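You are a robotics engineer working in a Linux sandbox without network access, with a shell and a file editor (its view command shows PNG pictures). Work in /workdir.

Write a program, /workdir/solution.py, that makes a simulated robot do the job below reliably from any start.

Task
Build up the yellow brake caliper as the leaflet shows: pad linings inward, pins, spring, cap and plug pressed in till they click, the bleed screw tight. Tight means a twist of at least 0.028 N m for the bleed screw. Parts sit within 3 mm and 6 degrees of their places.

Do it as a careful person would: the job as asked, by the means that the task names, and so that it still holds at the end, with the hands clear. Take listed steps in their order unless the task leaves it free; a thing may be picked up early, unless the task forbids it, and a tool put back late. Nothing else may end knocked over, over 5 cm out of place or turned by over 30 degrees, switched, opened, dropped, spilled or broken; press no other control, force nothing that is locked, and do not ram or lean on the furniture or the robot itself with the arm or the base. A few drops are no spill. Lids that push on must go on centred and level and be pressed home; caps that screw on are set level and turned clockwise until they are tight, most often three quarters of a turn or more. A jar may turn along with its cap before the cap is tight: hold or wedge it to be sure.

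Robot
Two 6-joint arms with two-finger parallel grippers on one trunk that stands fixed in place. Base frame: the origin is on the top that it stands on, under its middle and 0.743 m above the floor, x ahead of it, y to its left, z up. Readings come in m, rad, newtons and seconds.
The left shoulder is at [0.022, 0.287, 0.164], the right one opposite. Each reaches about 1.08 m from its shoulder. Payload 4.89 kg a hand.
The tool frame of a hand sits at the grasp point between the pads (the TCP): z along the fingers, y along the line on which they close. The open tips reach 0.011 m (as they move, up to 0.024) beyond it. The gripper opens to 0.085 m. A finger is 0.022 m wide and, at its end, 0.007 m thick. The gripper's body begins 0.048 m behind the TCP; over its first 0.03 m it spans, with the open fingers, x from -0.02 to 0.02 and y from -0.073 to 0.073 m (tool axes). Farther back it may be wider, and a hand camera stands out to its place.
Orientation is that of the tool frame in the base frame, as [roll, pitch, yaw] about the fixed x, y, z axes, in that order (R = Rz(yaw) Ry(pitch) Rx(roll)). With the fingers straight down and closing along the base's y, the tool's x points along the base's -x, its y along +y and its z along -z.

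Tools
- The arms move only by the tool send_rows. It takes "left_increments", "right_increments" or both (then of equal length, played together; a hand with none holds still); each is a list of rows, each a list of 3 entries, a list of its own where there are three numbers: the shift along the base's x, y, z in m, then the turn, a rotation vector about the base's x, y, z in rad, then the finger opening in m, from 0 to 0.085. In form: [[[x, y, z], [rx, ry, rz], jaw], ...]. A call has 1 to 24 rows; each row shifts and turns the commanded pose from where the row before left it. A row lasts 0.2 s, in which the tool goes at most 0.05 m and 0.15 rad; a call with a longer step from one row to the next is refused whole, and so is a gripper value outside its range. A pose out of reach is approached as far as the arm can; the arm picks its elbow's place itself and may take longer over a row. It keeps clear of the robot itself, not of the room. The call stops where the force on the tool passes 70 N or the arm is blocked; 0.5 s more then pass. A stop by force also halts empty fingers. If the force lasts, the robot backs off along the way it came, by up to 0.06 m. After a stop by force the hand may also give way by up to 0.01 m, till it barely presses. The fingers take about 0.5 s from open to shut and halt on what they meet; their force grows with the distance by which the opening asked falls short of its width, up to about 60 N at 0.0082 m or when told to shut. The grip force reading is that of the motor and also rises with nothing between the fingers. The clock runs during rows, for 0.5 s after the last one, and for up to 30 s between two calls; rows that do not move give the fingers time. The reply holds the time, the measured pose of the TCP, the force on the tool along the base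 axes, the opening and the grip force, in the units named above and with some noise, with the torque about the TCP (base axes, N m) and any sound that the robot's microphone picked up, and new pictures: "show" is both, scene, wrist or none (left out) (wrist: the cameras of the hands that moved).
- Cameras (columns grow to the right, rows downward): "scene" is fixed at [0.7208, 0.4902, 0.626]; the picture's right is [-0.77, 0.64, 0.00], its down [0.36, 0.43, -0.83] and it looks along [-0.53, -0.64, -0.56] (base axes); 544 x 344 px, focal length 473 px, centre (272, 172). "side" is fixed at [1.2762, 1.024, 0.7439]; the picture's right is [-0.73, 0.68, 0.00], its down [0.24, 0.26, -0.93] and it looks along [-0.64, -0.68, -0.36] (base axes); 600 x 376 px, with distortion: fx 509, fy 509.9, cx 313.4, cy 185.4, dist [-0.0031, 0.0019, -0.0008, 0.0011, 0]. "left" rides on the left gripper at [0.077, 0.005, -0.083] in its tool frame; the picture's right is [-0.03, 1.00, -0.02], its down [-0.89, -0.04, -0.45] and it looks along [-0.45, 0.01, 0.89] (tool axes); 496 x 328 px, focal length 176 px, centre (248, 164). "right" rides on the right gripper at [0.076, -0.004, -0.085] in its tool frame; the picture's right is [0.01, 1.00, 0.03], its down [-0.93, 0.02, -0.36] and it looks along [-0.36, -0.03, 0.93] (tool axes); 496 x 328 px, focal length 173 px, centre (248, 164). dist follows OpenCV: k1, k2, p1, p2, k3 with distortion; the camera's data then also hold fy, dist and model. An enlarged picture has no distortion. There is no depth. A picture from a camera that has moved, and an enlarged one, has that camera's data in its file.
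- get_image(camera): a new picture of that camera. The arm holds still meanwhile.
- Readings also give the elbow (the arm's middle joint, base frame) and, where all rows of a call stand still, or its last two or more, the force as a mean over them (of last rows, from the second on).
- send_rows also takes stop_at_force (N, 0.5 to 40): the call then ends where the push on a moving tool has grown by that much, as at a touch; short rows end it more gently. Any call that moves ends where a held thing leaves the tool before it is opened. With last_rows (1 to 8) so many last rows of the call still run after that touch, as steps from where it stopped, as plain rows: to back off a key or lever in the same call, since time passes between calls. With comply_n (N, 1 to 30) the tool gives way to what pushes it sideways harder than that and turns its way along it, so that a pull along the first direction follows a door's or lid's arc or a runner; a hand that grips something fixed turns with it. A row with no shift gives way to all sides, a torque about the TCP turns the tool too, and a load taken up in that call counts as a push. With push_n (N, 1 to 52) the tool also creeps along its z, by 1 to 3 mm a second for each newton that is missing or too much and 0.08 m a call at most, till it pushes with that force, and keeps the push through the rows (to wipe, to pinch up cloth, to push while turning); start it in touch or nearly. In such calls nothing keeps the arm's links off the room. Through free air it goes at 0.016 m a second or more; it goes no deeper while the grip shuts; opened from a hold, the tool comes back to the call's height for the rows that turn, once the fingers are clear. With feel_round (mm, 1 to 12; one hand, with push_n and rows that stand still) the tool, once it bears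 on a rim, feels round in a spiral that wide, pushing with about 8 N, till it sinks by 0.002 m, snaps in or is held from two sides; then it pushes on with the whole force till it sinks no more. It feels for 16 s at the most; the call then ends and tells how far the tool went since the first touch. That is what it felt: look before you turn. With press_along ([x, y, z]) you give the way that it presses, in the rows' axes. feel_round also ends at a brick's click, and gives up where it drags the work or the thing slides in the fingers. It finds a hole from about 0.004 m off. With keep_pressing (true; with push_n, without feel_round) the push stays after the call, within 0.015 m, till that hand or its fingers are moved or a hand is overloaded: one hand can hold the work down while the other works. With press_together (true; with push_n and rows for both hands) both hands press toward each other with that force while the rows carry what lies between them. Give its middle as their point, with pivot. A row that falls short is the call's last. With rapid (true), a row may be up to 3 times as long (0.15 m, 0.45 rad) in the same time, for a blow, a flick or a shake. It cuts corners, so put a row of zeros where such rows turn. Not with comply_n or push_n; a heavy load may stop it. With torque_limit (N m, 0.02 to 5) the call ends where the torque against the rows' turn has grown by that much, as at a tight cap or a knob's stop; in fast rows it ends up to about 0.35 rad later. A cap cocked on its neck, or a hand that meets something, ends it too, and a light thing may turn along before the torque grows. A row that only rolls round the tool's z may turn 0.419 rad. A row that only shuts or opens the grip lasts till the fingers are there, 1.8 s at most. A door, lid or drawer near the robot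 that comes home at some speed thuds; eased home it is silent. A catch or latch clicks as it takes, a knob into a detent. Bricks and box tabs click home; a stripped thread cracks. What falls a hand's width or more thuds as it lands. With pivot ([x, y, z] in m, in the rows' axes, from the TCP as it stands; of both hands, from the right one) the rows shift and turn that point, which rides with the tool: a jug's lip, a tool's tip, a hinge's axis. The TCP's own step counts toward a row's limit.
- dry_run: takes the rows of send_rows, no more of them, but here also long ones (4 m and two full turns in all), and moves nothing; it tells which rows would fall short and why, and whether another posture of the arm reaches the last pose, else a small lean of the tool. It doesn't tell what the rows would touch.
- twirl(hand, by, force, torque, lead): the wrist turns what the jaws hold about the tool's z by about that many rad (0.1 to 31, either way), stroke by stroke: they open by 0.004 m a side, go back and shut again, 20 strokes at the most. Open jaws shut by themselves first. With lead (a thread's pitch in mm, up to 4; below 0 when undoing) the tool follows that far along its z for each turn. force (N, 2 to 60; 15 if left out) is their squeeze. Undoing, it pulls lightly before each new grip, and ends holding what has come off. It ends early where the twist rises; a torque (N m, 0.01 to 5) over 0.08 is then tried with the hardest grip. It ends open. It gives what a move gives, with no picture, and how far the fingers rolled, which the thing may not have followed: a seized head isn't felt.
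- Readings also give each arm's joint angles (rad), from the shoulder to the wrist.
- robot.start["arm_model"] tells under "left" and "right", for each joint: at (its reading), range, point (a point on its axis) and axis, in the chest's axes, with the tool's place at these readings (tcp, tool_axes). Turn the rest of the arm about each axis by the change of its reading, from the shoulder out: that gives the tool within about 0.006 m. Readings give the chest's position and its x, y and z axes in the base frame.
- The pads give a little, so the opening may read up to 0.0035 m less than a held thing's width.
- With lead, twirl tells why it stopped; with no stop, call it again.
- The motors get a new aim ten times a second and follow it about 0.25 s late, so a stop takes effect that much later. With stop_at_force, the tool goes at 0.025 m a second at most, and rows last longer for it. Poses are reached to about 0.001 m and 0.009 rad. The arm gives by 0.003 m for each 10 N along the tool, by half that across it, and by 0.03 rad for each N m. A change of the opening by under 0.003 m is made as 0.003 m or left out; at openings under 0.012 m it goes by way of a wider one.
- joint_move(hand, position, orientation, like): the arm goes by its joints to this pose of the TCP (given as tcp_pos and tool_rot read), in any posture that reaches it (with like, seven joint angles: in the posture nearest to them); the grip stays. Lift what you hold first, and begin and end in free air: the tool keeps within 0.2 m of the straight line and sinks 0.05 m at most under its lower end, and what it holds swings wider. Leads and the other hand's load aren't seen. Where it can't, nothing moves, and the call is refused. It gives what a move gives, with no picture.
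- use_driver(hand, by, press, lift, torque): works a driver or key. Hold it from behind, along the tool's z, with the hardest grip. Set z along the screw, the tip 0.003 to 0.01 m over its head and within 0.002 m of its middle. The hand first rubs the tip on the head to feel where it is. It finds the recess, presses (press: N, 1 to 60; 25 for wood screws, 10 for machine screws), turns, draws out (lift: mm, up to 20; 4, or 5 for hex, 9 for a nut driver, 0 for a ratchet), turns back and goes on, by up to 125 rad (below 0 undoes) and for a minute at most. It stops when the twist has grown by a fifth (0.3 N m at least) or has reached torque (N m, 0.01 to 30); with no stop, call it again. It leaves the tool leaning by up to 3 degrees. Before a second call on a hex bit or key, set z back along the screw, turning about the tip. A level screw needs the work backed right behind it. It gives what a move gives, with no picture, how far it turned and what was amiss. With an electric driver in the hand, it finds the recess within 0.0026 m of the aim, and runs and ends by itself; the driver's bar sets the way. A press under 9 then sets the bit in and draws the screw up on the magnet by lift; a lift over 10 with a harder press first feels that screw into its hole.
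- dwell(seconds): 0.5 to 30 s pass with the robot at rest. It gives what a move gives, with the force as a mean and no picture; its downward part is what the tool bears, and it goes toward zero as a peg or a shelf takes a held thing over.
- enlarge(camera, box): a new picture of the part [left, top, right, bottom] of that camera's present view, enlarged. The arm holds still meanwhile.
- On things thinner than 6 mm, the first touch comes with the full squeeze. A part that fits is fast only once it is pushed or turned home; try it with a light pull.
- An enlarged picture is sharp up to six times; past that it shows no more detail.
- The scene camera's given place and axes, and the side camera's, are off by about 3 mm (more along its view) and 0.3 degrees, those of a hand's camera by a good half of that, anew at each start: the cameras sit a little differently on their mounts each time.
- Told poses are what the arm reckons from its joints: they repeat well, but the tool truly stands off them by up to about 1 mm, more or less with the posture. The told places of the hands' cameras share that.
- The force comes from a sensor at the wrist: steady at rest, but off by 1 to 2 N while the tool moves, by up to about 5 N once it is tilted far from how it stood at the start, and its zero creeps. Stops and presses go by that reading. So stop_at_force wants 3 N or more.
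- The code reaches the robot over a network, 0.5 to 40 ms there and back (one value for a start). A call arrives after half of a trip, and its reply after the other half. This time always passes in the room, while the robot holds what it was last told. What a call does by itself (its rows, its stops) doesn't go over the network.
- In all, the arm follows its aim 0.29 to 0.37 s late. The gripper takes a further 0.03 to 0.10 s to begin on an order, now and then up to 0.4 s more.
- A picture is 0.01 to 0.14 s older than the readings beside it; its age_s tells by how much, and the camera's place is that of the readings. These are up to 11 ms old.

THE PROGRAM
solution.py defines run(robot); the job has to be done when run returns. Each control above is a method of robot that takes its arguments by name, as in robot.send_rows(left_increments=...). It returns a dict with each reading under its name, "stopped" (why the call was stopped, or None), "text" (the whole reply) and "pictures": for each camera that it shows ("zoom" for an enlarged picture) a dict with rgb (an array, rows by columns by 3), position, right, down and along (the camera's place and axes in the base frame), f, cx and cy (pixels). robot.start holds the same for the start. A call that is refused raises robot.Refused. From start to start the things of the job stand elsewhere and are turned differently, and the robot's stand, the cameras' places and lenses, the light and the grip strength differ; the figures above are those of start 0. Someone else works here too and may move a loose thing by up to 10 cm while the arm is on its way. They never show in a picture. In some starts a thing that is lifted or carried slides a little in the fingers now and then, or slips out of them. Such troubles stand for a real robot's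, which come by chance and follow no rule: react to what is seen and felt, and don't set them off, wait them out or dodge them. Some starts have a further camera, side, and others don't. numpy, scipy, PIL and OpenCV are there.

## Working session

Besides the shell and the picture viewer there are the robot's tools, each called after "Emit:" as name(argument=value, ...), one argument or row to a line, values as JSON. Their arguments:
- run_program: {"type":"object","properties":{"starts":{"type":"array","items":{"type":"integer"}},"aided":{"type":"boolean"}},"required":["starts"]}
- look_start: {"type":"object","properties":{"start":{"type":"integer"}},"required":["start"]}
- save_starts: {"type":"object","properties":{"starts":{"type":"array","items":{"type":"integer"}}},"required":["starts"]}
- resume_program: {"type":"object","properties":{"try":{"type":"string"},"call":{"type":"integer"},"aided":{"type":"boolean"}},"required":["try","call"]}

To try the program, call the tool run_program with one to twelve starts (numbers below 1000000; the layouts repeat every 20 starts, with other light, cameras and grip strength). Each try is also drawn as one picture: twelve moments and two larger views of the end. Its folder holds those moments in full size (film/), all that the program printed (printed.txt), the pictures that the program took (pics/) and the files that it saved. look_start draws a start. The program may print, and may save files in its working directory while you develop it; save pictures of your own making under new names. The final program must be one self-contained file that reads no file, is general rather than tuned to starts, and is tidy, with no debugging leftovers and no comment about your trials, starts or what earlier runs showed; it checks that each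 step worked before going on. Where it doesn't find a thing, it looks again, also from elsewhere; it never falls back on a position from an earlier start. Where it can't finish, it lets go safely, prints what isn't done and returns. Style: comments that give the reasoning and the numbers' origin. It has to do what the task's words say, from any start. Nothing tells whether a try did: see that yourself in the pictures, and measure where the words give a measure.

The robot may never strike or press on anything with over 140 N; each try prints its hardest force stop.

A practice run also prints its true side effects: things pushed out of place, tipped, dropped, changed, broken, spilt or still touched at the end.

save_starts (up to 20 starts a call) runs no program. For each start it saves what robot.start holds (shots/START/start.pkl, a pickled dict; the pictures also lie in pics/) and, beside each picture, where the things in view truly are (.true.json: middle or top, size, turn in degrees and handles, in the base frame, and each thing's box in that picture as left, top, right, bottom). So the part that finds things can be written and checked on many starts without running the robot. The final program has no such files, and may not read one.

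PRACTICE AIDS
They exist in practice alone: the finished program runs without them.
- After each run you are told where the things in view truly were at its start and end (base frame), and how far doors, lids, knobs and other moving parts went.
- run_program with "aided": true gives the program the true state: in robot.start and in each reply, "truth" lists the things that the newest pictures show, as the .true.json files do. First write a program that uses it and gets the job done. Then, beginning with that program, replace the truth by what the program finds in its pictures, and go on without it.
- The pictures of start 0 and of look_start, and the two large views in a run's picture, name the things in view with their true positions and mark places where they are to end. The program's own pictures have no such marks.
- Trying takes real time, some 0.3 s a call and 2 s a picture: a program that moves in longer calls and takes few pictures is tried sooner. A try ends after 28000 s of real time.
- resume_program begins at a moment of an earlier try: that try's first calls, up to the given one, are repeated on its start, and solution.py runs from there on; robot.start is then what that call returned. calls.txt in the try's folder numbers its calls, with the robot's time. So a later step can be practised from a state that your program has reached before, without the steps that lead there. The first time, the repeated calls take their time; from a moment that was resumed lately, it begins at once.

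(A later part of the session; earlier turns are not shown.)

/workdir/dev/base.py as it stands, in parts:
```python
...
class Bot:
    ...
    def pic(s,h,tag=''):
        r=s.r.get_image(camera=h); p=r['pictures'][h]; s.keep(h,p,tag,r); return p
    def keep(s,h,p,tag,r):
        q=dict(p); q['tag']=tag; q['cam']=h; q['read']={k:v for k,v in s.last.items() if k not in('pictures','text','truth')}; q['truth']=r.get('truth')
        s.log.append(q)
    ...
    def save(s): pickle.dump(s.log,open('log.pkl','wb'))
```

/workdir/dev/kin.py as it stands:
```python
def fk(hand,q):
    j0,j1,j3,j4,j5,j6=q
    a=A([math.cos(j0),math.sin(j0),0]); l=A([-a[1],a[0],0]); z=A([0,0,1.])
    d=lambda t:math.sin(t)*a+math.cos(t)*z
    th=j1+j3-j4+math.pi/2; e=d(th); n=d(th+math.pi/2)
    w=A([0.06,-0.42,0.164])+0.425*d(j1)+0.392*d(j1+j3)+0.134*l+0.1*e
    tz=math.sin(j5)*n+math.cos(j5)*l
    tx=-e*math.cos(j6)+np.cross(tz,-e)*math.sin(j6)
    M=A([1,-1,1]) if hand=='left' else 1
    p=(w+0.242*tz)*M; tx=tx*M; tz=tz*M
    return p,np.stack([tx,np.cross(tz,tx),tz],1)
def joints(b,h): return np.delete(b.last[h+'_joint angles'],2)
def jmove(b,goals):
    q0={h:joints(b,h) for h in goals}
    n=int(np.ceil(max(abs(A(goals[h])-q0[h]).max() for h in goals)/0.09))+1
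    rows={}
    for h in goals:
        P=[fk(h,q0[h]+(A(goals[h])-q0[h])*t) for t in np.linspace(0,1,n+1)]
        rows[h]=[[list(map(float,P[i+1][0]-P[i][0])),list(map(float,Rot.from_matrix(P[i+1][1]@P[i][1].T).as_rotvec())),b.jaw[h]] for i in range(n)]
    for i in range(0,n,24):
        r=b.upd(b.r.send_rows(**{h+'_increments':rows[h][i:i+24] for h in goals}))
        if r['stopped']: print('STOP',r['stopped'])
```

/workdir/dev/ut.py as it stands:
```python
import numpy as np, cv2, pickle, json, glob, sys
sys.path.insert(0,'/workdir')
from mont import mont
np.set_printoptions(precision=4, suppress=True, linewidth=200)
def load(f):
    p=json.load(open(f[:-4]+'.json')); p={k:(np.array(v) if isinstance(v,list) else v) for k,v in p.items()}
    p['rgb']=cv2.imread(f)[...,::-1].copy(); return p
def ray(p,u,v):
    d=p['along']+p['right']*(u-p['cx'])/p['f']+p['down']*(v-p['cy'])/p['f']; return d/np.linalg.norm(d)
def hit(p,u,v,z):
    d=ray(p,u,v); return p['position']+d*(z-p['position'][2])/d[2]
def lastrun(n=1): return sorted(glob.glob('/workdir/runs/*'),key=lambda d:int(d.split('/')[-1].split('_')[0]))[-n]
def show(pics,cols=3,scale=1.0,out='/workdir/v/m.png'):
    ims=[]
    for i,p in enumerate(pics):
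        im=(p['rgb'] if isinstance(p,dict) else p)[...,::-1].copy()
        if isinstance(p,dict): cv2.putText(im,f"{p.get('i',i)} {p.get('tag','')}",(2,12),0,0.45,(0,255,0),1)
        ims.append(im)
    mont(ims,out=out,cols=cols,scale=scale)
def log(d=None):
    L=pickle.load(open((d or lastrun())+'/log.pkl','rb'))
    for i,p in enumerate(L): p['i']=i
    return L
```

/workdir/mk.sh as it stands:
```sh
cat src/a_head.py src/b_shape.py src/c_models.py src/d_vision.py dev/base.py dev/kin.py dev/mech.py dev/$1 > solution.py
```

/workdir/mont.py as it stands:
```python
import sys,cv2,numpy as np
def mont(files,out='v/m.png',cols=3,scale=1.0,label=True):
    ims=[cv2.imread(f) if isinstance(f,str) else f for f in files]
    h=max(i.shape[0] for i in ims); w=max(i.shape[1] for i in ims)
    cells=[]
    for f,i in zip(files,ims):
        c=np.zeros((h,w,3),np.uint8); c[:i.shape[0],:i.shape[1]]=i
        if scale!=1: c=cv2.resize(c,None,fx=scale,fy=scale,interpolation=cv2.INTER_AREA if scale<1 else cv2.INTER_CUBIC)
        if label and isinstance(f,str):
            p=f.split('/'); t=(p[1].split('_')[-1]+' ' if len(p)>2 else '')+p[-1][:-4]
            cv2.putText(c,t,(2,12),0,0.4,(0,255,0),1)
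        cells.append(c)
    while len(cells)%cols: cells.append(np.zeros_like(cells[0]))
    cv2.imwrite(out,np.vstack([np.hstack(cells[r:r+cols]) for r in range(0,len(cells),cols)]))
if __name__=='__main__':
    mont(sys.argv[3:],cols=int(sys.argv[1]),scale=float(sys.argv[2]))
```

```bash
cd /workdir && cat dev/e2.py && python3 - <<'E'
import pickle,numpy as np
np.set_printoptions(precision=2,suppress=True,linewidth=200)
for s in list(range(0,20)):
    d=pickle.load(open(f'shots/{s}/start.pkl','rb'))
    p=d['pictures']['scene']; q=d['pictures']['side']
    print(s,np.array(d['left_tcp_pos']),np.array(d['right_tcp_pos']),np.array(d['left_joint angles'])[[0,1,6]],np.array(d['right_joint angles'])[[0,1,6]],'| scene',np.array(p['position']),int(p['f']),p['rgb'].shape[:2],'side',np.array(q['position']),int(q['f']))
E
```

```text
def run(robot):
    b=Bot(robot); H=('left','right')
    for h in H: print(fk(h,joints(b,h))[0]-b.pos(h))
    for c,p in robot.start['pictures'].items(): b.keep(c,p,'start',robot.start)
    g={}
    for h in H:
        q=joints(b,h); q[2]=1.15-q[1]; q[3]=1.15; q[5]=-1.5; g[h]=q
    for j6 in(-1.5,0,1.5):
        for h in H: g[h][5]=j6
        jmove(b,g)
        for h in H: b.st(h); b.pic(h,'around')
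    for h in H:
        b.zoom(h,b.pos(h)+b.rot(h)@[0,0,0.0],2.8,'open')
    b.save()
0 [0.54 0.14 0.34] [ 0.45 -0.33  0.35] [0.28 0.11 0.28] [-0.12 -0.27 -0.12] | scene [0.72 0.49 0.63] 472 (344, 544) side [1.28 1.02 0.74] 509
1 [0.52 0.22 0.31] [ 0.52 -0.22  0.38] [ 0.15 -0.02  0.15] [ 0.14 -0.03  0.14] | scene [ 1.12 -0.65  0.37] 472 (344, 544) side [0.88 0.76 0.48] 524
2 [0.55 0.09 0.33] [ 0.29 -0.26  0.31] [0.36 0.21 0.36] [ 0.13 -0.6   0.12] | scene [ 1.   -0.69  0.64] 472 (344, 544) side [0.73 0.65 0.4 ] 509
3 [0.34 0.19 0.33] [ 0.65 -0.28  0.27] [ 0.31 -0.38  0.31] [0.01 0.26 0.01] | scene [ 0.71 -0.36  0.95] 465 (344, 544) side [-0.51 -0.58  0.35] 446
4 [0.55 0.12 0.3 ] [ 0.48 -0.29  0.3 ] [0.31 0.15 0.31] [-0.01 -0.17 -0.01] | scene [ 0.95 -0.52  1.05] 472 (344, 544) side [ 1.24 -1.15  0.72] 514
5 [0.46 0.1  0.31] [ 0.65 -0.28  0.27] [0.41 0.02 0.41] [0.01 0.26 0.01] | scene [0.91 0.45 0.8 ] 409 (344, 544) side [1.5  0.58 0.62] 514
6 [0.55 0.11 0.32] [ 0.46 -0.39  0.33] [0.34 0.18 0.34] [-0.28 -0.27 -0.28] | scene [ 0.74 -0.26  0.89] 424 (344, 544) side [-0.29  0.14  1.36] 440
7 [0.54 0.17 0.35] [ 0.42 -0.22  0.34] [0.24 0.07 0.24] [ 0.17 -0.24  0.18] | scene [0.39 0.71 0.72] 472 (344, 544) side [ 1.13 -0.27  0.52] 514
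8 [0.39 0.   0.38] [ 0.51 -0.48  0.34] [0.65 0.06 0.65] [-0.43 -0.13 -0.43] | scene [0.94 0.46 0.72] 418 (344, 544) side [ 1.12 -0.81  0.36] 498
9 [0.56 0.07 0.35] [ 0.43 -0.36  0.37] [0.39 0.23 0.39] [-0.19 -0.33 -0.19] | scene [0.9  0.53 0.67] 445 (344, 544) side [ 0.97 -0.77  0.47] 514
10 [ 0.39 -0.04  0.33] [ 0.28 -0.73  0.32] [0.72 0.13 0.72] [-1.31 -0.33 -1.31] | scene [-0.46  0.25  0.77] 352 (344, 544) side [0.81 0.48 0.43] 509
11 [0.47 0.03 0.39] [ 0.47 -0.41  0.35] [0.52 0.14 0.52] [-0.32 -0.25 -0.32] | scene [1.14 0.43 1.11] 472 (344, 544) side [1.07 0.5  0.48] 484
12 [0.47 0.06 0.39] [ 0.57 -0.38  0.38] [0.47 0.09 0.46] [-0.19  0.01 -0.19] | scene [0.49 0.67 0.61] 425 (344, 544) side [ 1.06 -0.69  0.46] 514
13 [0.49 0.27 0.28] [ 0.47 -0.07  0.38] [ 0.04 -0.11  0.04] [0.46 0.07 0.46] | scene [ 0.38 -0.61  0.83] 472 (344, 544) side [-1.67  1.04  0.67] 494
14 [0.51 0.23 0.28] [ 0.65 -0.28  0.28] [ 0.11 -0.04  0.11] [0.01 0.25 0.01] | scene [ 0.8  -0.74  0.4 ] 467 (344, 544) side [1.07 0.57 0.5 ] 503
15 [0.46 0.12 0.38] [ 0.56 -0.45  0.32] [ 0.37 -0.03  0.37] [-0.34 -0.02 -0.34] | scene [0.75 0.51 0.73] 396 (344, 544) side [ 0.83 -0.84  0.35] 524
16 [ 0.56 -0.    0.36] [ 0.42 -0.38  0.28] [0.49 0.36 0.49] [-0.26 -0.38 -0.26] | scene [ 0.83 -0.73  0.76] 471 (344, 544) side [1.11 0.44 0.52] 494
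17 [0.55 0.09 0.37] [ 0.55 -0.35  0.35] [0.36 0.21 0.36] [-0.13 -0.04 -0.13] | scene [0.92 0.51 0.69] 472 (344, 544) side [ 0.81 -0.86  0.42] 514
18 [0.59 0.16 0.32] [ 0.63 -0.39  0.34] [0.23 0.2  0.23] [-0.19  0.15 -0.19] | scene [1.05 0.51 0.69] 437 (344, 544) side [ 0.85 -0.87  0.56] 498
19 [0.49 0.28 0.34] [ 0.52 -0.2   0.3 ] [ 0.01 -0.15  0.01] [0.17 0.01 0.17] | scene [-0.09 -0.01  0.85] 274 (344, 544) side [0.98 0.39 0.43] 484
```

```bash
cd /workdir && cat > dev/e11.py <<'E'
def run(robot):
    b=Bot(robot); H=('left','right')
    g={}
    for h in H:
        q=joints(b,h); q[2]=1.15-q[1]; q[3]=1.15; q[5]=-1.5; g[h]=q
    jmove(b,g)
    for c in robot.start['pictures']:
        p=b.pic(c,'full'); hh,w=p['rgb'].shape[:2]
        for u in (0,0.45):
            for v in (0,0.45):
                r=robot.enlarge(camera=c,box=[u*w,v*hh,(u+0.55)*w,(v+0.55)*hh]); b.keep(c,r['pictures']['zoom'],'tile',r)
    for h in H: g[h][5]=-2.9
    jmove(b,g)
    for h in H: b.pic(h,'back')
    b.save()
E
sh mk.sh e11.py
```

```text
(no output)
```

Emit:
run_program(
  starts=[0,1,2,3,4,5,6,7,8,9],
  aided=true,
)

```text
start 0: the program ran to its end; ended at 9 s after 24 calls; force stops 0; side effects: none; picture: runs/015_start0/film.png
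truly, at the start (base frame, m): caliper pad middle [0.265, -0.225, 0.045], turned -86.0 degrees; caliper pad middle [0.201, -0.229, 0.045], turned -86.0 degrees; pad pin middle [0.221, 0.107, 0.028], turned 101.0 degrees; pad pin middle [0.212, 0.152, 0.028], turned 101.0 degrees; pad spring middle [0.107, -0.207, 0.01], turned 99.0 degrees; bleed screw middle [0.157, 0.189, 0.02], turned -94.0 degrees; dust cap middle [0.242, 0.215, 0.023], turned 118.0 degrees; inlet plug middle [0.149, 0.234, 0.018], turned -12.0 degrees; pad rack middle [0.233, -0.227, 0.011], turned 94.0 degrees
truly, at the end (base frame, m): caliper pad middle [0.265, -0.225, 0.045], turned -86.0 degrees; caliper pad middle [0.201, -0.229, 0.045], turned -86.0 degrees; pad pin middle [0.221, 0.107, 0.028], turned 101.0 degrees; pad pin middle [0.212, 0.152, 0.028], turned 101.0 degrees; pad spring middle [0.107, -0.207, 0.01], turned 99.0 degrees; bleed screw middle [0.157, 0.189, 0.02], turned -94.0 degrees; dust cap middle [0.242, 0.215, 0.023], turned 118.0 degrees; inlet plug middle [0.149, 0.234, 0.018], turned -12.0 degrees

start 1: the program ran to its end; ended at 9 s after 24 calls; force stops 0; side effects: none; picture: runs/015_start1/film.png
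truly, at the start (base frame, m): caliper pad middle [0.505, -0.252, 0.044], turned 100.0 degrees; caliper pad middle [0.437, -0.264, 0.044], turned 100.0 degrees; pad pin middle [0.455, 0.154, 0.026], turned 91.0 degrees; pad pin middle [0.455, 0.203, 0.026], turned 91.0 degrees; pad spring middle [0.358, -0.312, 0.007], turned 87.0 degrees; bleed screw middle [0.404, 0.251, 0.018], turned 59.0 degrees; dust cap middle [0.471, 0.238, 0.021], turned 76.0 degrees; inlet plug middle [0.403, 0.3, 0.015], turned -172.0 degrees; small parts block middle [0.448, 0.227, 0.01], turned 91.0 degrees; pad rack middle [0.471, -0.258, 0.008], turned 100.0 degrees; leaflet middle [0.209, 0.017, 0.129], turned 96.0 degrees
truly, at the end (base frame, m): caliper pad middle [0.505, -0.252, 0.044], turned 100.0 degrees; caliper pad middle [0.437, -0.264, 0.044], turned 100.0 degrees; pad pin middle [0.455, 0.154, 0.026], turned 91.0 degrees; pad pin middle [0.455, 0.203, 0.026], turned 91.0 degrees; pad spring middle [0.358, -0.312, 0.007], turned 87.0 degrees; bleed screw middle [0.404, 0.251, 0.018], turned 59.0 degrees; dust cap middle [0.471, 0.238, 0.021], turned 76.0 degrees; inlet plug middle [0.403, 0.3, 0.015], turned -172.0 degrees

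start 2: the program ran to its end; ended at 9 s after 24 calls; force stops 0; side effects: none; picture: runs/015_start2/film.png
truly, at the start (base frame, m): caliper pad middle [0.452, -0.355, 0.044], turned 127.0 degrees; caliper pad middle [0.399, -0.395, 0.044], turned 127.0 degrees; pad pin middle [0.564, 0.041, 0.026], turned 125.0 degrees; pad pin middle [0.537, 0.08, 0.026], turned 125.0 degrees; pad spring middle [0.376, -0.259, 0.008], turned 113.0 degrees; bleed screw middle [0.47, 0.092, 0.019], turned 55.0 degrees; dust cap middle [0.506, 0.131, 0.021], turned 46.0 degrees; inlet plug middle [0.443, 0.131, 0.016], turned 153.0 degrees; small parts block middle [0.519, 0.097, 0.011], turned 125.0 degrees; leaflet middle [0.175, -0.053, 0.12], turned 88.0 degrees; pad rack middle [0.426, -0.375, 0.009], turned 127.0 degrees
truly, at the end (base frame, m): caliper pad middle [0.452, -0.355, 0.044], turned 127.0 degrees; caliper pad middle [0.399, -0.395, 0.044], turned 127.0 degrees; pad pin middle [0.564, 0.041, 0.026], turned 125.0 degrees; pad pin middle [0.537, 0.08, 0.026], turned 125.0 degrees; pad spring middle [0.376, -0.259, 0.008], turned 113.0 degrees; bleed screw middle [0.47, 0.092, 0.019], turned 55.0 degrees; dust cap middle [0.506, 0.131, 0.021], turned 46.0 degrees; inlet plug middle [0.443, 0.131, 0.016], turned 153.0 degrees; leaflet middle [0.175, -0.053, 0.12], turned 88.0 degrees

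start 3: the program ran to its end; ended at 9 s after 24 calls; force stops 0; side effects: none; picture: runs/015_start3/film.png
truly, at the start (base frame, m): caliper pad middle [0.066, 0.225, 0.047], turned -52.0 degrees; caliper pad middle [0.12, 0.266, 0.047], turned -52.0 degrees; pad pin middle [0.129, -0.152, 0.029], turned -78.0 degrees; pad pin middle [0.139, -0.2, 0.029], turned -78.0 degrees; pad spring middle [0.265, 0.158, 0.01], turned -86.0 degrees; bleed screw middle [0.198, -0.237, 0.021], turned -24.0 degrees; dust cap middle [0.107, -0.25, 0.024], turned -46.0 degrees; inlet plug middle [0.208, -0.285, 0.018], turned -5.0 degrees; leaflet middle [0.494, 0.128, 0.13], turned -103.0 degrees; pad rack middle [0.093, 0.245, 0.012], turned -52.0 degrees
truly, at the end (base frame, m): caliper pad middle [0.066, 0.225, 0.047], turned -52.0 degrees; caliper pad middle [0.12, 0.266, 0.047], turned -52.0 degrees; pad pin middle [0.129, -0.152, 0.029], turned -78.0 degrees; pad pin middle [0.139, -0.2, 0.029], turned -78.0 degrees; pad spring middle [0.265, 0.158, 0.01], turned -86.0 degrees; bleed screw middle [0.198, -0.237, 0.021], turned -24.0 degrees; dust cap middle [0.107, -0.25, 0.024], turned -46.0 degrees; inlet plug middle [0.208, -0.285, 0.018], turned -5.0 degrees; leaflet middle [0.494, 0.128, 0.13], turned -103.0 degrees

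start 4: the program ran to its end; ended at 9 s after 24 calls; force stops 0; side effects: none; picture: runs/015_start4/film.png
truly, at the start (base frame, m): caliper pad middle [0.182, -0.267, 0.045], turned -98.0 degrees; caliper pad middle [0.116, -0.258, 0.045], turned -98.0 degrees; pad pin middle [0.095, 0.166, 0.028], turned 97.0 degrees; pad pin middle [0.089, 0.213, 0.028], turned 97.0 degrees; pad spring middle [0.03, -0.254, 0.009], turned 91.0 degrees; pad rack middle [0.149, -0.263, 0.01], turned 82.0 degrees
truly, at the end (base frame, m): caliper pad middle [0.182, -0.267, 0.045], turned -98.0 degrees; caliper pad middle [0.116, -0.258, 0.045], turned -98.0 degrees; pad pin middle [0.095, 0.166, 0.028], turned 97.0 degrees; pad pin middle [0.089, 0.213, 0.028], turned 97.0 degrees; pad spring middle [0.03, -0.254, 0.009], turned 91.0 degrees; bleed screw middle [0.035, 0.254, 0.02], turned -29.0 degrees; dust cap middle [0.128, 0.26, 0.022], turned 99.0 degrees; inlet plug middle [0.029, 0.301, 0.017], turned -125.0 degrees

start 5: the program ran to its end; ended at 10 s after 24 calls; force stops 0; side effects: none; picture: runs/015_start5/film.png
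truly, at the start (base frame, m): caliper pad middle [0.513, -0.416, 0.045], turned 80.0 degrees; caliper pad middle [0.446, -0.405, 0.045], turned 80.0 degrees; pad pin middle [0.531, 0.084, 0.027], turned 91.0 degrees; pad pin middle [0.529, 0.132, 0.027], turned 91.0 degrees; pad spring middle [0.346, -0.381, 0.009], turned 85.0 degrees; bleed screw middle [0.478, 0.18, 0.019], turned 103.0 degrees; dust cap middle [0.562, 0.166, 0.022], turned -71.0 degrees; inlet plug middle [0.477, 0.228, 0.017], turned -113.0 degrees; leaflet middle [0.284, 0.026, 0.12], turned 77.0 degrees; small parts block middle [0.523, 0.156, 0.012], turned 91.0 degrees; pad rack middle [0.479, -0.41, 0.01], turned 80.0 degrees
truly, at the end (base frame, m): caliper pad middle [0.513, -0.416, 0.045], turned 80.0 degrees; caliper pad middle [0.446, -0.405, 0.045], turned 80.0 degrees; pad pin middle [0.531, 0.084, 0.027], turned 91.0 degrees; pad pin middle [0.529, 0.132, 0.027], turned 91.0 degrees; pad spring middle [0.346, -0.381, 0.009], turned 85.0 degrees; bleed screw middle [0.478, 0.18, 0.019], turned 103.0 degrees; dust cap middle [0.562, 0.166, 0.022], turned -71.0 degrees; inlet plug middle [0.477, 0.228, 0.017], turned -113.0 degrees

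start 6: the program ran to its end; ended at 10 s after 24 calls; force stops 0; side effects: none; picture: runs/015_start6/film.png
truly, at the start (base frame, m): caliper pad middle [0.054, 0.135, 0.044], turned 90.0 degrees; caliper pad middle [0.123, 0.135, 0.044], turned 90.0 degrees; pad pin middle [0.221, -0.234, 0.025], turned -83.0 degrees; pad pin middle [0.227, -0.283, 0.025], turned -83.0 degrees; pad spring middle [0.194, 0.23, 0.006], turned -93.0 degrees; bleed screw middle [0.283, -0.326, 0.017], turned -40.0 degrees; dust cap middle [0.198, -0.328, 0.02], turned -157.0 degrees; inlet plug middle [0.29, -0.376, 0.015], turned -92.0 degrees; leaflet middle [0.44, -0.158, 0.129], turned -90.0 degrees; brake cleaner can middle [0.564, 0.404, 0.108], turned -78.0 degrees; small parts block middle [0.236, -0.307, 0.009], turned -83.0 degrees
truly, at the end (base frame, m): caliper pad middle [0.054, 0.135, 0.044], turned 90.0 degrees; caliper pad middle [0.123, 0.135, 0.044], turned 90.0 degrees; pad pin middle [0.221, -0.234, 0.025], turned -83.0 degrees; pad pin middle [0.227, -0.283, 0.025], turned -83.0 degrees; pad spring middle [0.194, 0.23, 0.006], turned -93.0 degrees; bleed screw middle [0.283, -0.326, 0.017], turned -40.0 degrees; dust cap middle [0.198, -0.328, 0.02], turned -157.0 degrees; inlet plug middle [0.29, -0.376, 0.015], turned -92.0 degrees

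start 7: the program ran to its end; ended at 10 s after 24 calls; force stops 0; side effects: none; picture: runs/015_start7/film.png
truly, at the start (base frame, m): caliper pad middle [0.51, -0.216, 0.042], turned 116.0 degrees; caliper pad middle [0.449, -0.246, 0.042], turned 116.0 degrees; pad pin middle [0.307, 0.135, 0.024], turned 126.0 degrees; pad pin middle [0.278, 0.174, 0.024], turned 126.0 degrees; pad spring middle [0.313, -0.215, 0.005], turned 114.0 degrees; bleed screw middle [0.21, 0.183, 0.016], turned -77.0 degrees; dust cap middle [0.265, 0.249, 0.019], turned -33.0 degrees; inlet plug middle [0.181, 0.222, 0.013], turned -127.0 degrees; pad rack middle [0.48, -0.231, 0.006], turned 116.0 degrees; leaflet middle [0.178, -0.267, 0.121], turned 125.0 degrees; small parts block middle [0.259, 0.19, 0.008], turned 126.0 degrees
truly, at the end (base frame, m): caliper pad middle [0.51, -0.216, 0.042], turned 116.0 degrees; caliper pad middle [0.449, -0.246, 0.042], turned 116.0 degrees; pad pin middle [0.307, 0.135, 0.024], turned 126.0 degrees; pad pin middle [0.278, 0.174, 0.024], turned 126.0 degrees; pad spring middle [0.313, -0.215, 0.005], turned 114.0 degrees; bleed screw middle [0.21, 0.183, 0.016], turned -77.0 degrees; dust cap middle [0.265, 0.249, 0.019], turned -33.0 degrees; inlet plug middle [0.181, 0.222, 0.013], turned -127.0 degrees

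start 8: the program ran to its end; ended at 11 s after 25 calls; force stops 0; side effects: none; picture: runs/015_start8/film.png
truly, at the start (base frame, m): caliper pad middle [0.505, -0.363, 0.05], turned 139.0 degrees; caliper pad middle [0.46, -0.415, 0.05], turned 139.0 degrees; pad pin middle [0.516, 0.032, 0.032], turned 74.0 degrees; pad pin middle [0.529, 0.08, 0.032], turned 74.0 degrees; pad spring middle [0.301, -0.373, 0.013], turned 84.0 degrees; bleed screw middle [0.494, 0.141, 0.024], turned 89.0 degrees; dust cap middle [0.578, 0.101, 0.026], turned -30.0 degrees; inlet plug middle [0.507, 0.189, 0.021], turned 172.0 degrees; leaflet middle [0.279, -0.018, 0.141], turned 84.0 degrees; pad rack middle [0.483, -0.389, 0.014], turned 139.0 degrees; small parts block middle [0.53, 0.105, 0.016], turned 74.0 degrees
truly, at the end (base frame, m): caliper pad middle [0.505, -0.363, 0.05], turned 139.0 degrees; caliper pad middle [0.46, -0.415, 0.05], turned 139.0 degrees; pad pin middle [0.516, 0.032, 0.032], turned 74.0 degrees; pad pin middle [0.529, 0.08, 0.032], turned 74.0 degrees; pad spring middle [0.301, -0.373, 0.013], turned 84.0 degrees; bleed screw middle [0.494, 0.141, 0.024], turned 89.0 degrees; dust cap middle [0.578, 0.101, 0.026], turned -30.0 degrees; inlet plug middle [0.507, 0.189, 0.021], turned 172.0 degrees; leaflet middle [0.279, -0.018, 0.141], turned 84.0 degrees

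start 9: the program ran to its end; ended at 10 s after 24 calls; force stops 0; side effects: none; picture: runs/015_start9/film.png
truly, at the start (base frame, m): caliper pad middle [0.43, -0.36, 0.05], turned -109.0 degrees; caliper pad middle [0.374, -0.32, 0.05], turned -110.0 degrees; pad pin middle [0.418, 0.061, 0.032], turned 73.0 degrees; pad pin middle [0.432, 0.107, 0.032], turned 73.0 degrees; pad spring middle [0.269, -0.348, 0.013], turned 77.0 degrees; bleed screw middle [0.399, 0.168, 0.024], turned -125.0 degrees; dust cap middle [0.466, 0.173, 0.026], turned -142.0 degrees; inlet plug middle [0.414, 0.215, 0.021], turned -49.0 degrees; pad rack middle [0.399, -0.35, 0.014], turned 71.0 degrees; small parts block middle [0.434, 0.132, 0.016], turned 73.0 degrees
truly, at the end (base frame, m): caliper pad middle [0.43, -0.36, 0.05], turned -109.0 degrees; caliper pad middle [0.374, -0.32, 0.05], turned -110.0 degrees; pad pin middle [0.418, 0.061, 0.032], turned 73.0 degrees; pad pin middle [0.432, 0.107, 0.032], turned 73.0 degrees; pad spring middle [0.269, -0.348, 0.013], turned 77.0 degrees; bleed screw middle [0.399, 0.168, 0.024], turned -125.0 degrees; dust cap middle [0.466, 0.173, 0.026], turned -142.0 degrees; inlet plug middle [0.414, 0.215, 0.021], turned -49.0 degrees
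```

Emit:
run_program(
  starts=[10,11,12,13,14,15,16,17,18,19],
  aided=true,
)

```text
start 10: the program ran to its end; ended at 12 s after 25 calls; force stops 0; side effects: none; picture: runs/016_start10/film.png
truly, at the start (base frame, m): caliper pad middle [0.147, -0.28, 0.041], turned 44.0 degrees; caliper pad middle [0.101, -0.232, 0.041], turned 44.0 degrees; pad pin middle [0.219, 0.097, 0.024], turned 101.0 degrees; pad pin middle [0.21, 0.143, 0.024], turned 101.0 degrees; pad spring middle [0.006, -0.292, 0.006], turned 113.0 degrees; bleed screw middle [0.154, 0.179, 0.016], turned 146.0 degrees; dust cap middle [0.21, 0.207, 0.019], turned -165.0 degrees; inlet plug middle [0.145, 0.225, 0.014], turned 65.0 degrees; small parts block middle [0.2, 0.164, 0.009], turned 101.0 degrees
truly, at the end (base frame, m): caliper pad middle [0.147, -0.28, 0.041], turned 44.0 degrees; caliper pad middle [0.101, -0.232, 0.041], turned 44.0 degrees; pad pin middle [0.219, 0.097, 0.024], turned 101.0 degrees; pad pin middle [0.21, 0.143, 0.024], turned 101.0 degrees; pad spring middle [0.006, -0.292, 0.006], turned 113.0 degrees; bleed screw middle [0.154, 0.179, 0.016], turned 146.0 degrees; dust cap middle [0.21, 0.207, 0.019], turned -165.0 degrees; inlet plug middle [0.145, 0.225, 0.014], turned 65.0 degrees

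start 11: the program ran to its end; ended at 10 s after 24 calls; force stops 0; side effects: none; picture: runs/016_start11/film.png
truly, at the start (base frame, m): caliper pad middle [0.529, -0.451, 0.046], turned 70.0 degrees; caliper pad middle [0.466, -0.428, 0.046], turned 70.0 degrees; pad pin middle [0.588, 0.034, 0.028], turned 95.0 degrees; pad pin middle [0.584, 0.082, 0.028], turned 95.0 degrees; pad spring middle [0.237, -0.337, 0.01], turned 58.0 degrees; bleed screw middle [0.532, 0.125, 0.021], turned -14.0 degrees; dust cap middle [0.584, 0.119, 0.023], turned 30.0 degrees; inlet plug middle [0.528, 0.172, 0.018], turned 32.0 degrees; pad rack middle [0.497, -0.439, 0.011], turned 70.0 degrees; leaflet middle [0.293, -0.021, 0.131], turned 82.0 degrees; small parts block middle [0.577, 0.105, 0.013], turned 95.0 degrees
truly, at the end (base frame, m): caliper pad middle [0.529, -0.451, 0.046], turned 70.0 degrees; caliper pad middle [0.466, -0.428, 0.046], turned 70.0 degrees; pad pin middle [0.588, 0.034, 0.028], turned 95.0 degrees; pad pin middle [0.584, 0.082, 0.028], turned 95.0 degrees; pad spring middle [0.237, -0.337, 0.01], turned 58.0 degrees; bleed screw middle [0.532, 0.125, 0.021], turned -14.0 degrees; dust cap middle [0.584, 0.119, 0.023], turned 30.0 degrees; inlet plug middle [0.528, 0.172, 0.018], turned 32.0 degrees

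start 12: the program ran to its end; ended at 10 s after 24 calls; force stops 0; side effects: none; picture: runs/016_start12/film.png
truly, at the start (base frame, m): caliper pad middle [0.526, -0.31, 0.046], turned 82.0 degrees; caliper pad middle [0.459, -0.301, 0.046], turned 82.0 degrees; pad pin middle [0.496, 0.098, 0.029], turned 117.0 degrees; pad pin middle [0.474, 0.14, 0.029], turned 117.0 degrees; pad spring middle [0.332, -0.318, 0.01], turned 81.0 degrees; bleed screw middle [0.409, 0.16, 0.021], turned 135.0 degrees; dust cap middle [0.47, 0.167, 0.023], turned -22.0 degrees; inlet plug middle [0.386, 0.203, 0.018], turned 63.0 degrees; pad rack middle [0.493, -0.305, 0.011], turned 82.0 degrees; small parts block middle [0.458, 0.159, 0.013], turned 117.0 degrees; leaflet middle [0.182, -0.029, 0.127], turned 103.0 degrees
truly, at the end (base frame, m): caliper pad middle [0.526, -0.31, 0.046], turned 82.0 degrees; caliper pad middle [0.459, -0.301, 0.046], turned 82.0 degrees; pad pin middle [0.496, 0.098, 0.029], turned 117.0 degrees; pad pin middle [0.474, 0.14, 0.029], turned 117.0 degrees; pad spring middle [0.332, -0.318, 0.01], turned 81.0 degrees; bleed screw middle [0.409, 0.16, 0.021], turned 135.0 degrees; dust cap middle [0.47, 0.167, 0.023], turned -22.0 degrees; inlet plug middle [0.386, 0.203, 0.018], turned 63.0 degrees

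start 13: the program ran to its end; ended at 10 s after 24 calls; force stops 0; side effects: none; picture: runs/016_start13/film.png
truly, at the start (base frame, m): caliper pad middle [0.17, 0.236, 0.042], turned 77.0 degrees; caliper pad middle [0.235, 0.222, 0.042], turned 77.0 degrees; pad pin middle [0.127, -0.155, 0.024], turned -126.0 degrees; pad pin middle [0.1, -0.194, 0.024], turned -126.0 degrees; pad spring middle [0.337, 0.197, 0.006], turned -103.0 degrees; bleed screw middle [0.111, -0.261, 0.016], turned -93.0 degrees; dust cap middle [0.041, -0.194, 0.019], turned 105.0 degrees; inlet plug middle [0.083, -0.3, 0.014], turned 51.0 degrees; leaflet middle [0.404, -0.134, 0.117], turned -74.0 degrees; brake cleaner can middle [0.629, 0.516, 0.093], turned -87.0 degrees; pad rack middle [0.203, 0.229, 0.007], turned -103.0 degrees
truly, at the end (base frame, m): caliper pad middle [0.17, 0.236, 0.042], turned 77.0 degrees; caliper pad middle [0.235, 0.222, 0.042], turned 77.0 degrees; pad pin middle [0.127, -0.155, 0.024], turned -126.0 degrees; pad pin middle [0.1, -0.194, 0.024], turned -126.0 degrees; pad spring middle [0.337, 0.197, 0.006], turned -103.0 degrees; bleed screw middle [0.111, -0.261, 0.016], turned -93.0 degrees; dust cap middle [0.041, -0.194, 0.019], turned 105.0 degrees; inlet plug middle [0.083, -0.3, 0.014], turned 51.0 degrees; leaflet middle [0.404, -0.134, 0.117], turned -74.0 degrees

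start 14: the program ran to its end; ended at 9 s after 24 calls; force stops 0; side effects: none; picture: runs/016_start14/film.png
truly, at the start (base frame, m): caliper pad middle [0.523, -0.248, 0.049], turned 66.0 degrees; caliper pad middle [0.462, -0.221, 0.049], turned 66.0 degrees; pad pin middle [0.419, 0.177, 0.031], turned 60.0 degrees; pad pin middle [0.443, 0.218, 0.031], turned 60.0 degrees; pad spring middle [0.378, -0.22, 0.013], turned 101.0 degrees; bleed screw middle [0.424, 0.284, 0.023], turned -19.0 degrees; dust cap middle [0.494, 0.238, 0.026], turned 46.0 degrees; inlet plug middle [0.448, 0.325, 0.021], turned 86.0 degrees; small parts block middle [0.45, 0.242, 0.016], turned 60.0 degrees; pad rack middle [0.493, -0.235, 0.014], turned 66.0 degrees; leaflet middle [0.161, 0.028, 0.124], turned 89.0 degrees
truly, at the end (base frame, m): caliper pad middle [0.523, -0.248, 0.049], turned 66.0 degrees; caliper pad middle [0.462, -0.221, 0.049], turned 66.0 degrees; pad pin middle [0.419, 0.177, 0.031], turned 60.0 degrees; pad pin middle [0.443, 0.218, 0.031], turned 60.0 degrees; pad spring middle [0.378, -0.22, 0.013], turned 101.0 degrees; bleed screw middle [0.424, 0.284, 0.023], turned -19.0 degrees; dust cap middle [0.494, 0.238, 0.026], turned 46.0 degrees; inlet plug middle [0.448, 0.325, 0.021], turned 86.0 degrees

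start 15: the program ran to its end; ended at 10 s after 24 calls; force stops 0; side effects: none; picture: runs/016_start15/film.png
truly, at the start (base frame, m): caliper pad middle [0.393, -0.305, 0.05], turned 78.0 degrees; caliper pad middle [0.327, -0.291, 0.05], turned 78.0 degrees; pad pin middle [0.404, 0.104, 0.032], turned 60.0 degrees; pad pin middle [0.428, 0.146, 0.032], turned 60.0 degrees; pad spring middle [0.227, -0.276, 0.013], turned 74.0 degrees; bleed screw middle [0.41, 0.213, 0.024], turned 74.0 degrees; dust cap middle [0.462, 0.183, 0.027], turned -84.0 degrees; inlet plug middle [0.434, 0.255, 0.021], turned -110.0 degrees; small parts block middle [0.436, 0.17, 0.016], turned 60.0 degrees; pad rack middle [0.36, -0.298, 0.014], turned 78.0 degrees; leaflet middle [0.208, 0.006, 0.127], turned 89.0 degrees
truly, at the end (base frame, m): caliper pad middle [0.393, -0.305, 0.05], turned 78.0 degrees; caliper pad middle [0.327, -0.291, 0.05], turned 78.0 degrees; pad pin middle [0.404, 0.104, 0.032], turned 60.0 degrees; pad pin middle [0.428, 0.146, 0.032], turned 60.0 degrees; pad spring middle [0.227, -0.276, 0.013], turned 74.0 degrees; bleed screw middle [0.41, 0.213, 0.024], turned 74.0 degrees; dust cap middle [0.462, 0.183, 0.027], turned -84.0 degrees; inlet plug middle [0.434, 0.255, 0.021], turned -110.0 degrees

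start 16: the program ran to its end; ended at 10 s after 24 calls; force stops 0; side effects: none; picture: runs/016_start16/film.png
truly, at the start (base frame, m): caliper pad middle [0.461, -0.414, 0.044], turned 76.0 degrees; caliper pad middle [0.394, -0.398, 0.044], turned 76.0 degrees; pad pin middle [0.508, 0.031, 0.026], turned 62.0 degrees; pad pin middle [0.531, 0.074, 0.026], turned 62.0 degrees; pad spring middle [0.293, -0.36, 0.007], turned 102.0 degrees; bleed screw middle [0.51, 0.141, 0.018], turned -51.0 degrees; dust cap middle [0.555, 0.09, 0.021], turned 157.0 degrees; inlet plug middle [0.534, 0.185, 0.015], turned 0.0 degrees; pad rack middle [0.428, -0.406, 0.008], turned 76.0 degrees; small parts block middle [0.538, 0.099, 0.01], turned 62.0 degrees; leaflet middle [0.217, -0.005, 0.129], turned 75.0 degrees
truly, at the end (base frame, m): caliper pad middle [0.461, -0.414, 0.044], turned 76.0 degrees; caliper pad middle [0.394, -0.398, 0.044], turned 76.0 degrees; pad pin middle [0.508, 0.031, 0.026], turned 62.0 degrees; pad pin middle [0.531, 0.074, 0.026], turned 62.0 degrees; pad spring middle [0.293, -0.36, 0.007], turned 102.0 degrees; bleed screw middle [0.51, 0.141, 0.018], turned -51.0 degrees; dust cap middle [0.555, 0.09, 0.021], turned 157.0 degrees; inlet plug middle [0.534, 0.185, 0.015], turned 0.0 degrees

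start 17: the program ran to its end; ended at 10 s after 24 calls; force stops 0; side effects: none; picture: runs/016_start17/film.png
truly, at the start (base frame, m): caliper pad middle [0.534, -0.303, 0.047], turned 113.0 degrees; caliper pad middle [0.473, -0.328, 0.047], turned 113.0 degrees; pad pin middle [0.524, 0.083, 0.029], turned 121.0 degrees; pad pin middle [0.5, 0.123, 0.029], turned 121.0 degrees; pad spring middle [0.271, -0.294, 0.011], turned 126.0 degrees; bleed screw middle [0.435, 0.139, 0.022], turned 71.0 degrees; dust cap middle [0.495, 0.155, 0.024], turned -11.0 degrees; inlet plug middle [0.411, 0.179, 0.019], turned -136.0 degrees; pad rack middle [0.503, -0.316, 0.012], turned 113.0 degrees; small parts block middle [0.483, 0.14, 0.014], turned 121.0 degrees; leaflet middle [0.225, 0.054, 0.123], turned 86.0 degrees
truly, at the end (base frame, m): caliper pad middle [0.534, -0.303, 0.047], turned 113.0 degrees; caliper pad middle [0.473, -0.328, 0.047], turned 113.0 degrees; pad pin middle [0.524, 0.083, 0.029], turned 121.0 degrees; pad pin middle [0.5, 0.123, 0.029], turned 121.0 degrees; pad spring middle [0.271, -0.294, 0.011], turned 126.0 degrees; bleed screw middle [0.435, 0.139, 0.022], turned 71.0 degrees; dust cap middle [0.495, 0.155, 0.024], turned -11.0 degrees; inlet plug middle [0.411, 0.179, 0.019], turned -136.0 degrees

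start 18: the program ran to its end; ended at 10 s after 24 calls; force stops 0; side effects: none; picture: runs/016_start18/film.png
truly, at the start (base frame, m): caliper pad middle [0.525, -0.375, 0.04], turned -81.0 degrees; caliper pad middle [0.46, -0.386, 0.04], turned -81.0 degrees; pad pin middle [0.546, 0.103, 0.023], turned 75.0 degrees; pad pin middle [0.558, 0.148, 0.023], turned 75.0 degrees; pad spring middle [0.332, -0.355, 0.005], turned 94.0 degrees; bleed screw middle [0.524, 0.206, 0.015], turned -67.0 degrees; dust cap middle [0.595, 0.198, 0.018], turned -100.0 degrees; inlet plug middle [0.536, 0.251, 0.013], turned -65.0 degrees; small parts block middle [0.559, 0.172, 0.008], turned 75.0 degrees; pad rack middle [0.493, -0.38, 0.006], turned 99.0 degrees; leaflet middle [0.299, -0.012, 0.12], turned 80.0 degrees
truly, at the end (base frame, m): caliper pad middle [0.525, -0.375, 0.04], turned -81.0 degrees; caliper pad middle [0.46, -0.386, 0.04], turned -81.0 degrees; pad pin middle [0.546, 0.103, 0.023], turned 75.0 degrees; pad pin middle [0.558, 0.148, 0.023], turned 75.0 degrees; pad spring middle [0.332, -0.355, 0.005], turned 94.0 degrees; bleed screw middle [0.524, 0.206, 0.015], turned -67.0 degrees; dust cap middle [0.595, 0.198, 0.018], turned -100.0 degrees; inlet plug middle [0.536, 0.251, 0.013], turned -65.0 degrees

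start 19: the program ran to its end; ended at 10 s after 24 calls; force stops 0; side effects: none; picture: runs/016_start19/film.png
truly, at the start (base frame, m): caliper pad middle [0.123, 0.279, 0.046], turned 81.0 degrees; caliper pad middle [0.189, 0.269, 0.046], turned 81.0 degrees; pad pin middle [0.115, -0.146, 0.028], turned -126.0 degrees; pad pin middle [0.088, -0.185, 0.028], turned -126.0 degrees; pad spring middle [0.263, 0.106, 0.01], turned -94.0 degrees; bleed screw middle [0.099, -0.251, 0.021], turned -116.0 degrees; dust cap middle [0.031, -0.193, 0.023], turned 76.0 degrees; inlet plug middle [0.072, -0.29, 0.018], turned 130.0 degrees; leaflet middle [0.423, -0.178, 0.131], turned -110.0 degrees; brake cleaner can middle [0.643, 0.477, 0.111], turned -88.0 degrees
truly, at the end (base frame, m): caliper pad middle [0.123, 0.279, 0.046], turned 81.0 degrees; caliper pad middle [0.189, 0.269, 0.046], turned 81.0 degrees; pad pin middle [0.115, -0.146, 0.028], turned -126.0 degrees; pad pin middle [0.088, -0.185, 0.028], turned -126.0 degrees; pad spring middle [0.263, 0.106, 0.01], turned -94.0 degrees; bleed screw middle [0.099, -0.251, 0.021], turned -116.0 degrees; dust cap middle [0.031, -0.193, 0.023], turned 76.0 degrees; inlet plug middle [0.072, -0.29, 0.018], turned 130.0 degrees; leaflet middle [0.423, -0.178, 0.131], turned -110.0 degrees
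```

```bash
cd /workdir && mkdir -p data && for s in $(seq 0 19); do cp runs/01[56]_start$s/log.pkl data/around$s.pkl; done; cd dev && python3 -c "
from ut import *
P=[]
for s in (0,3,4,6,10,13,19,7):
    L=pickle.load(open(f'../data/around{s}.pkl','rb'))
    for p in L:
        if p['tag']=='full' and p['cam'] in ('scene',): P.append({**p,'i':s})
show(P,cols=3)
print([(p['cam'],p['tag']) for p in L])"
```

```text
[('scene', 'full'), ('scene', 'tile'), ('scene', 'tile'), ('scene', 'tile'), ('scene', 'tile'), ('right', 'full'), ('right', 'tile'), ('right', 'tile'), ('right', 'tile'), ('right', 'tile'), ('left', 'full'), ('left', 'tile'), ('left', 'tile'), ('left', 'tile'), ('left', 'tile'), ('side', 'full'), ('side', 'tile'), ('side', 'tile'), ('side', 'tile'), ('side', 'tile'), ('left', 'back'), ('right', 'back')]
```

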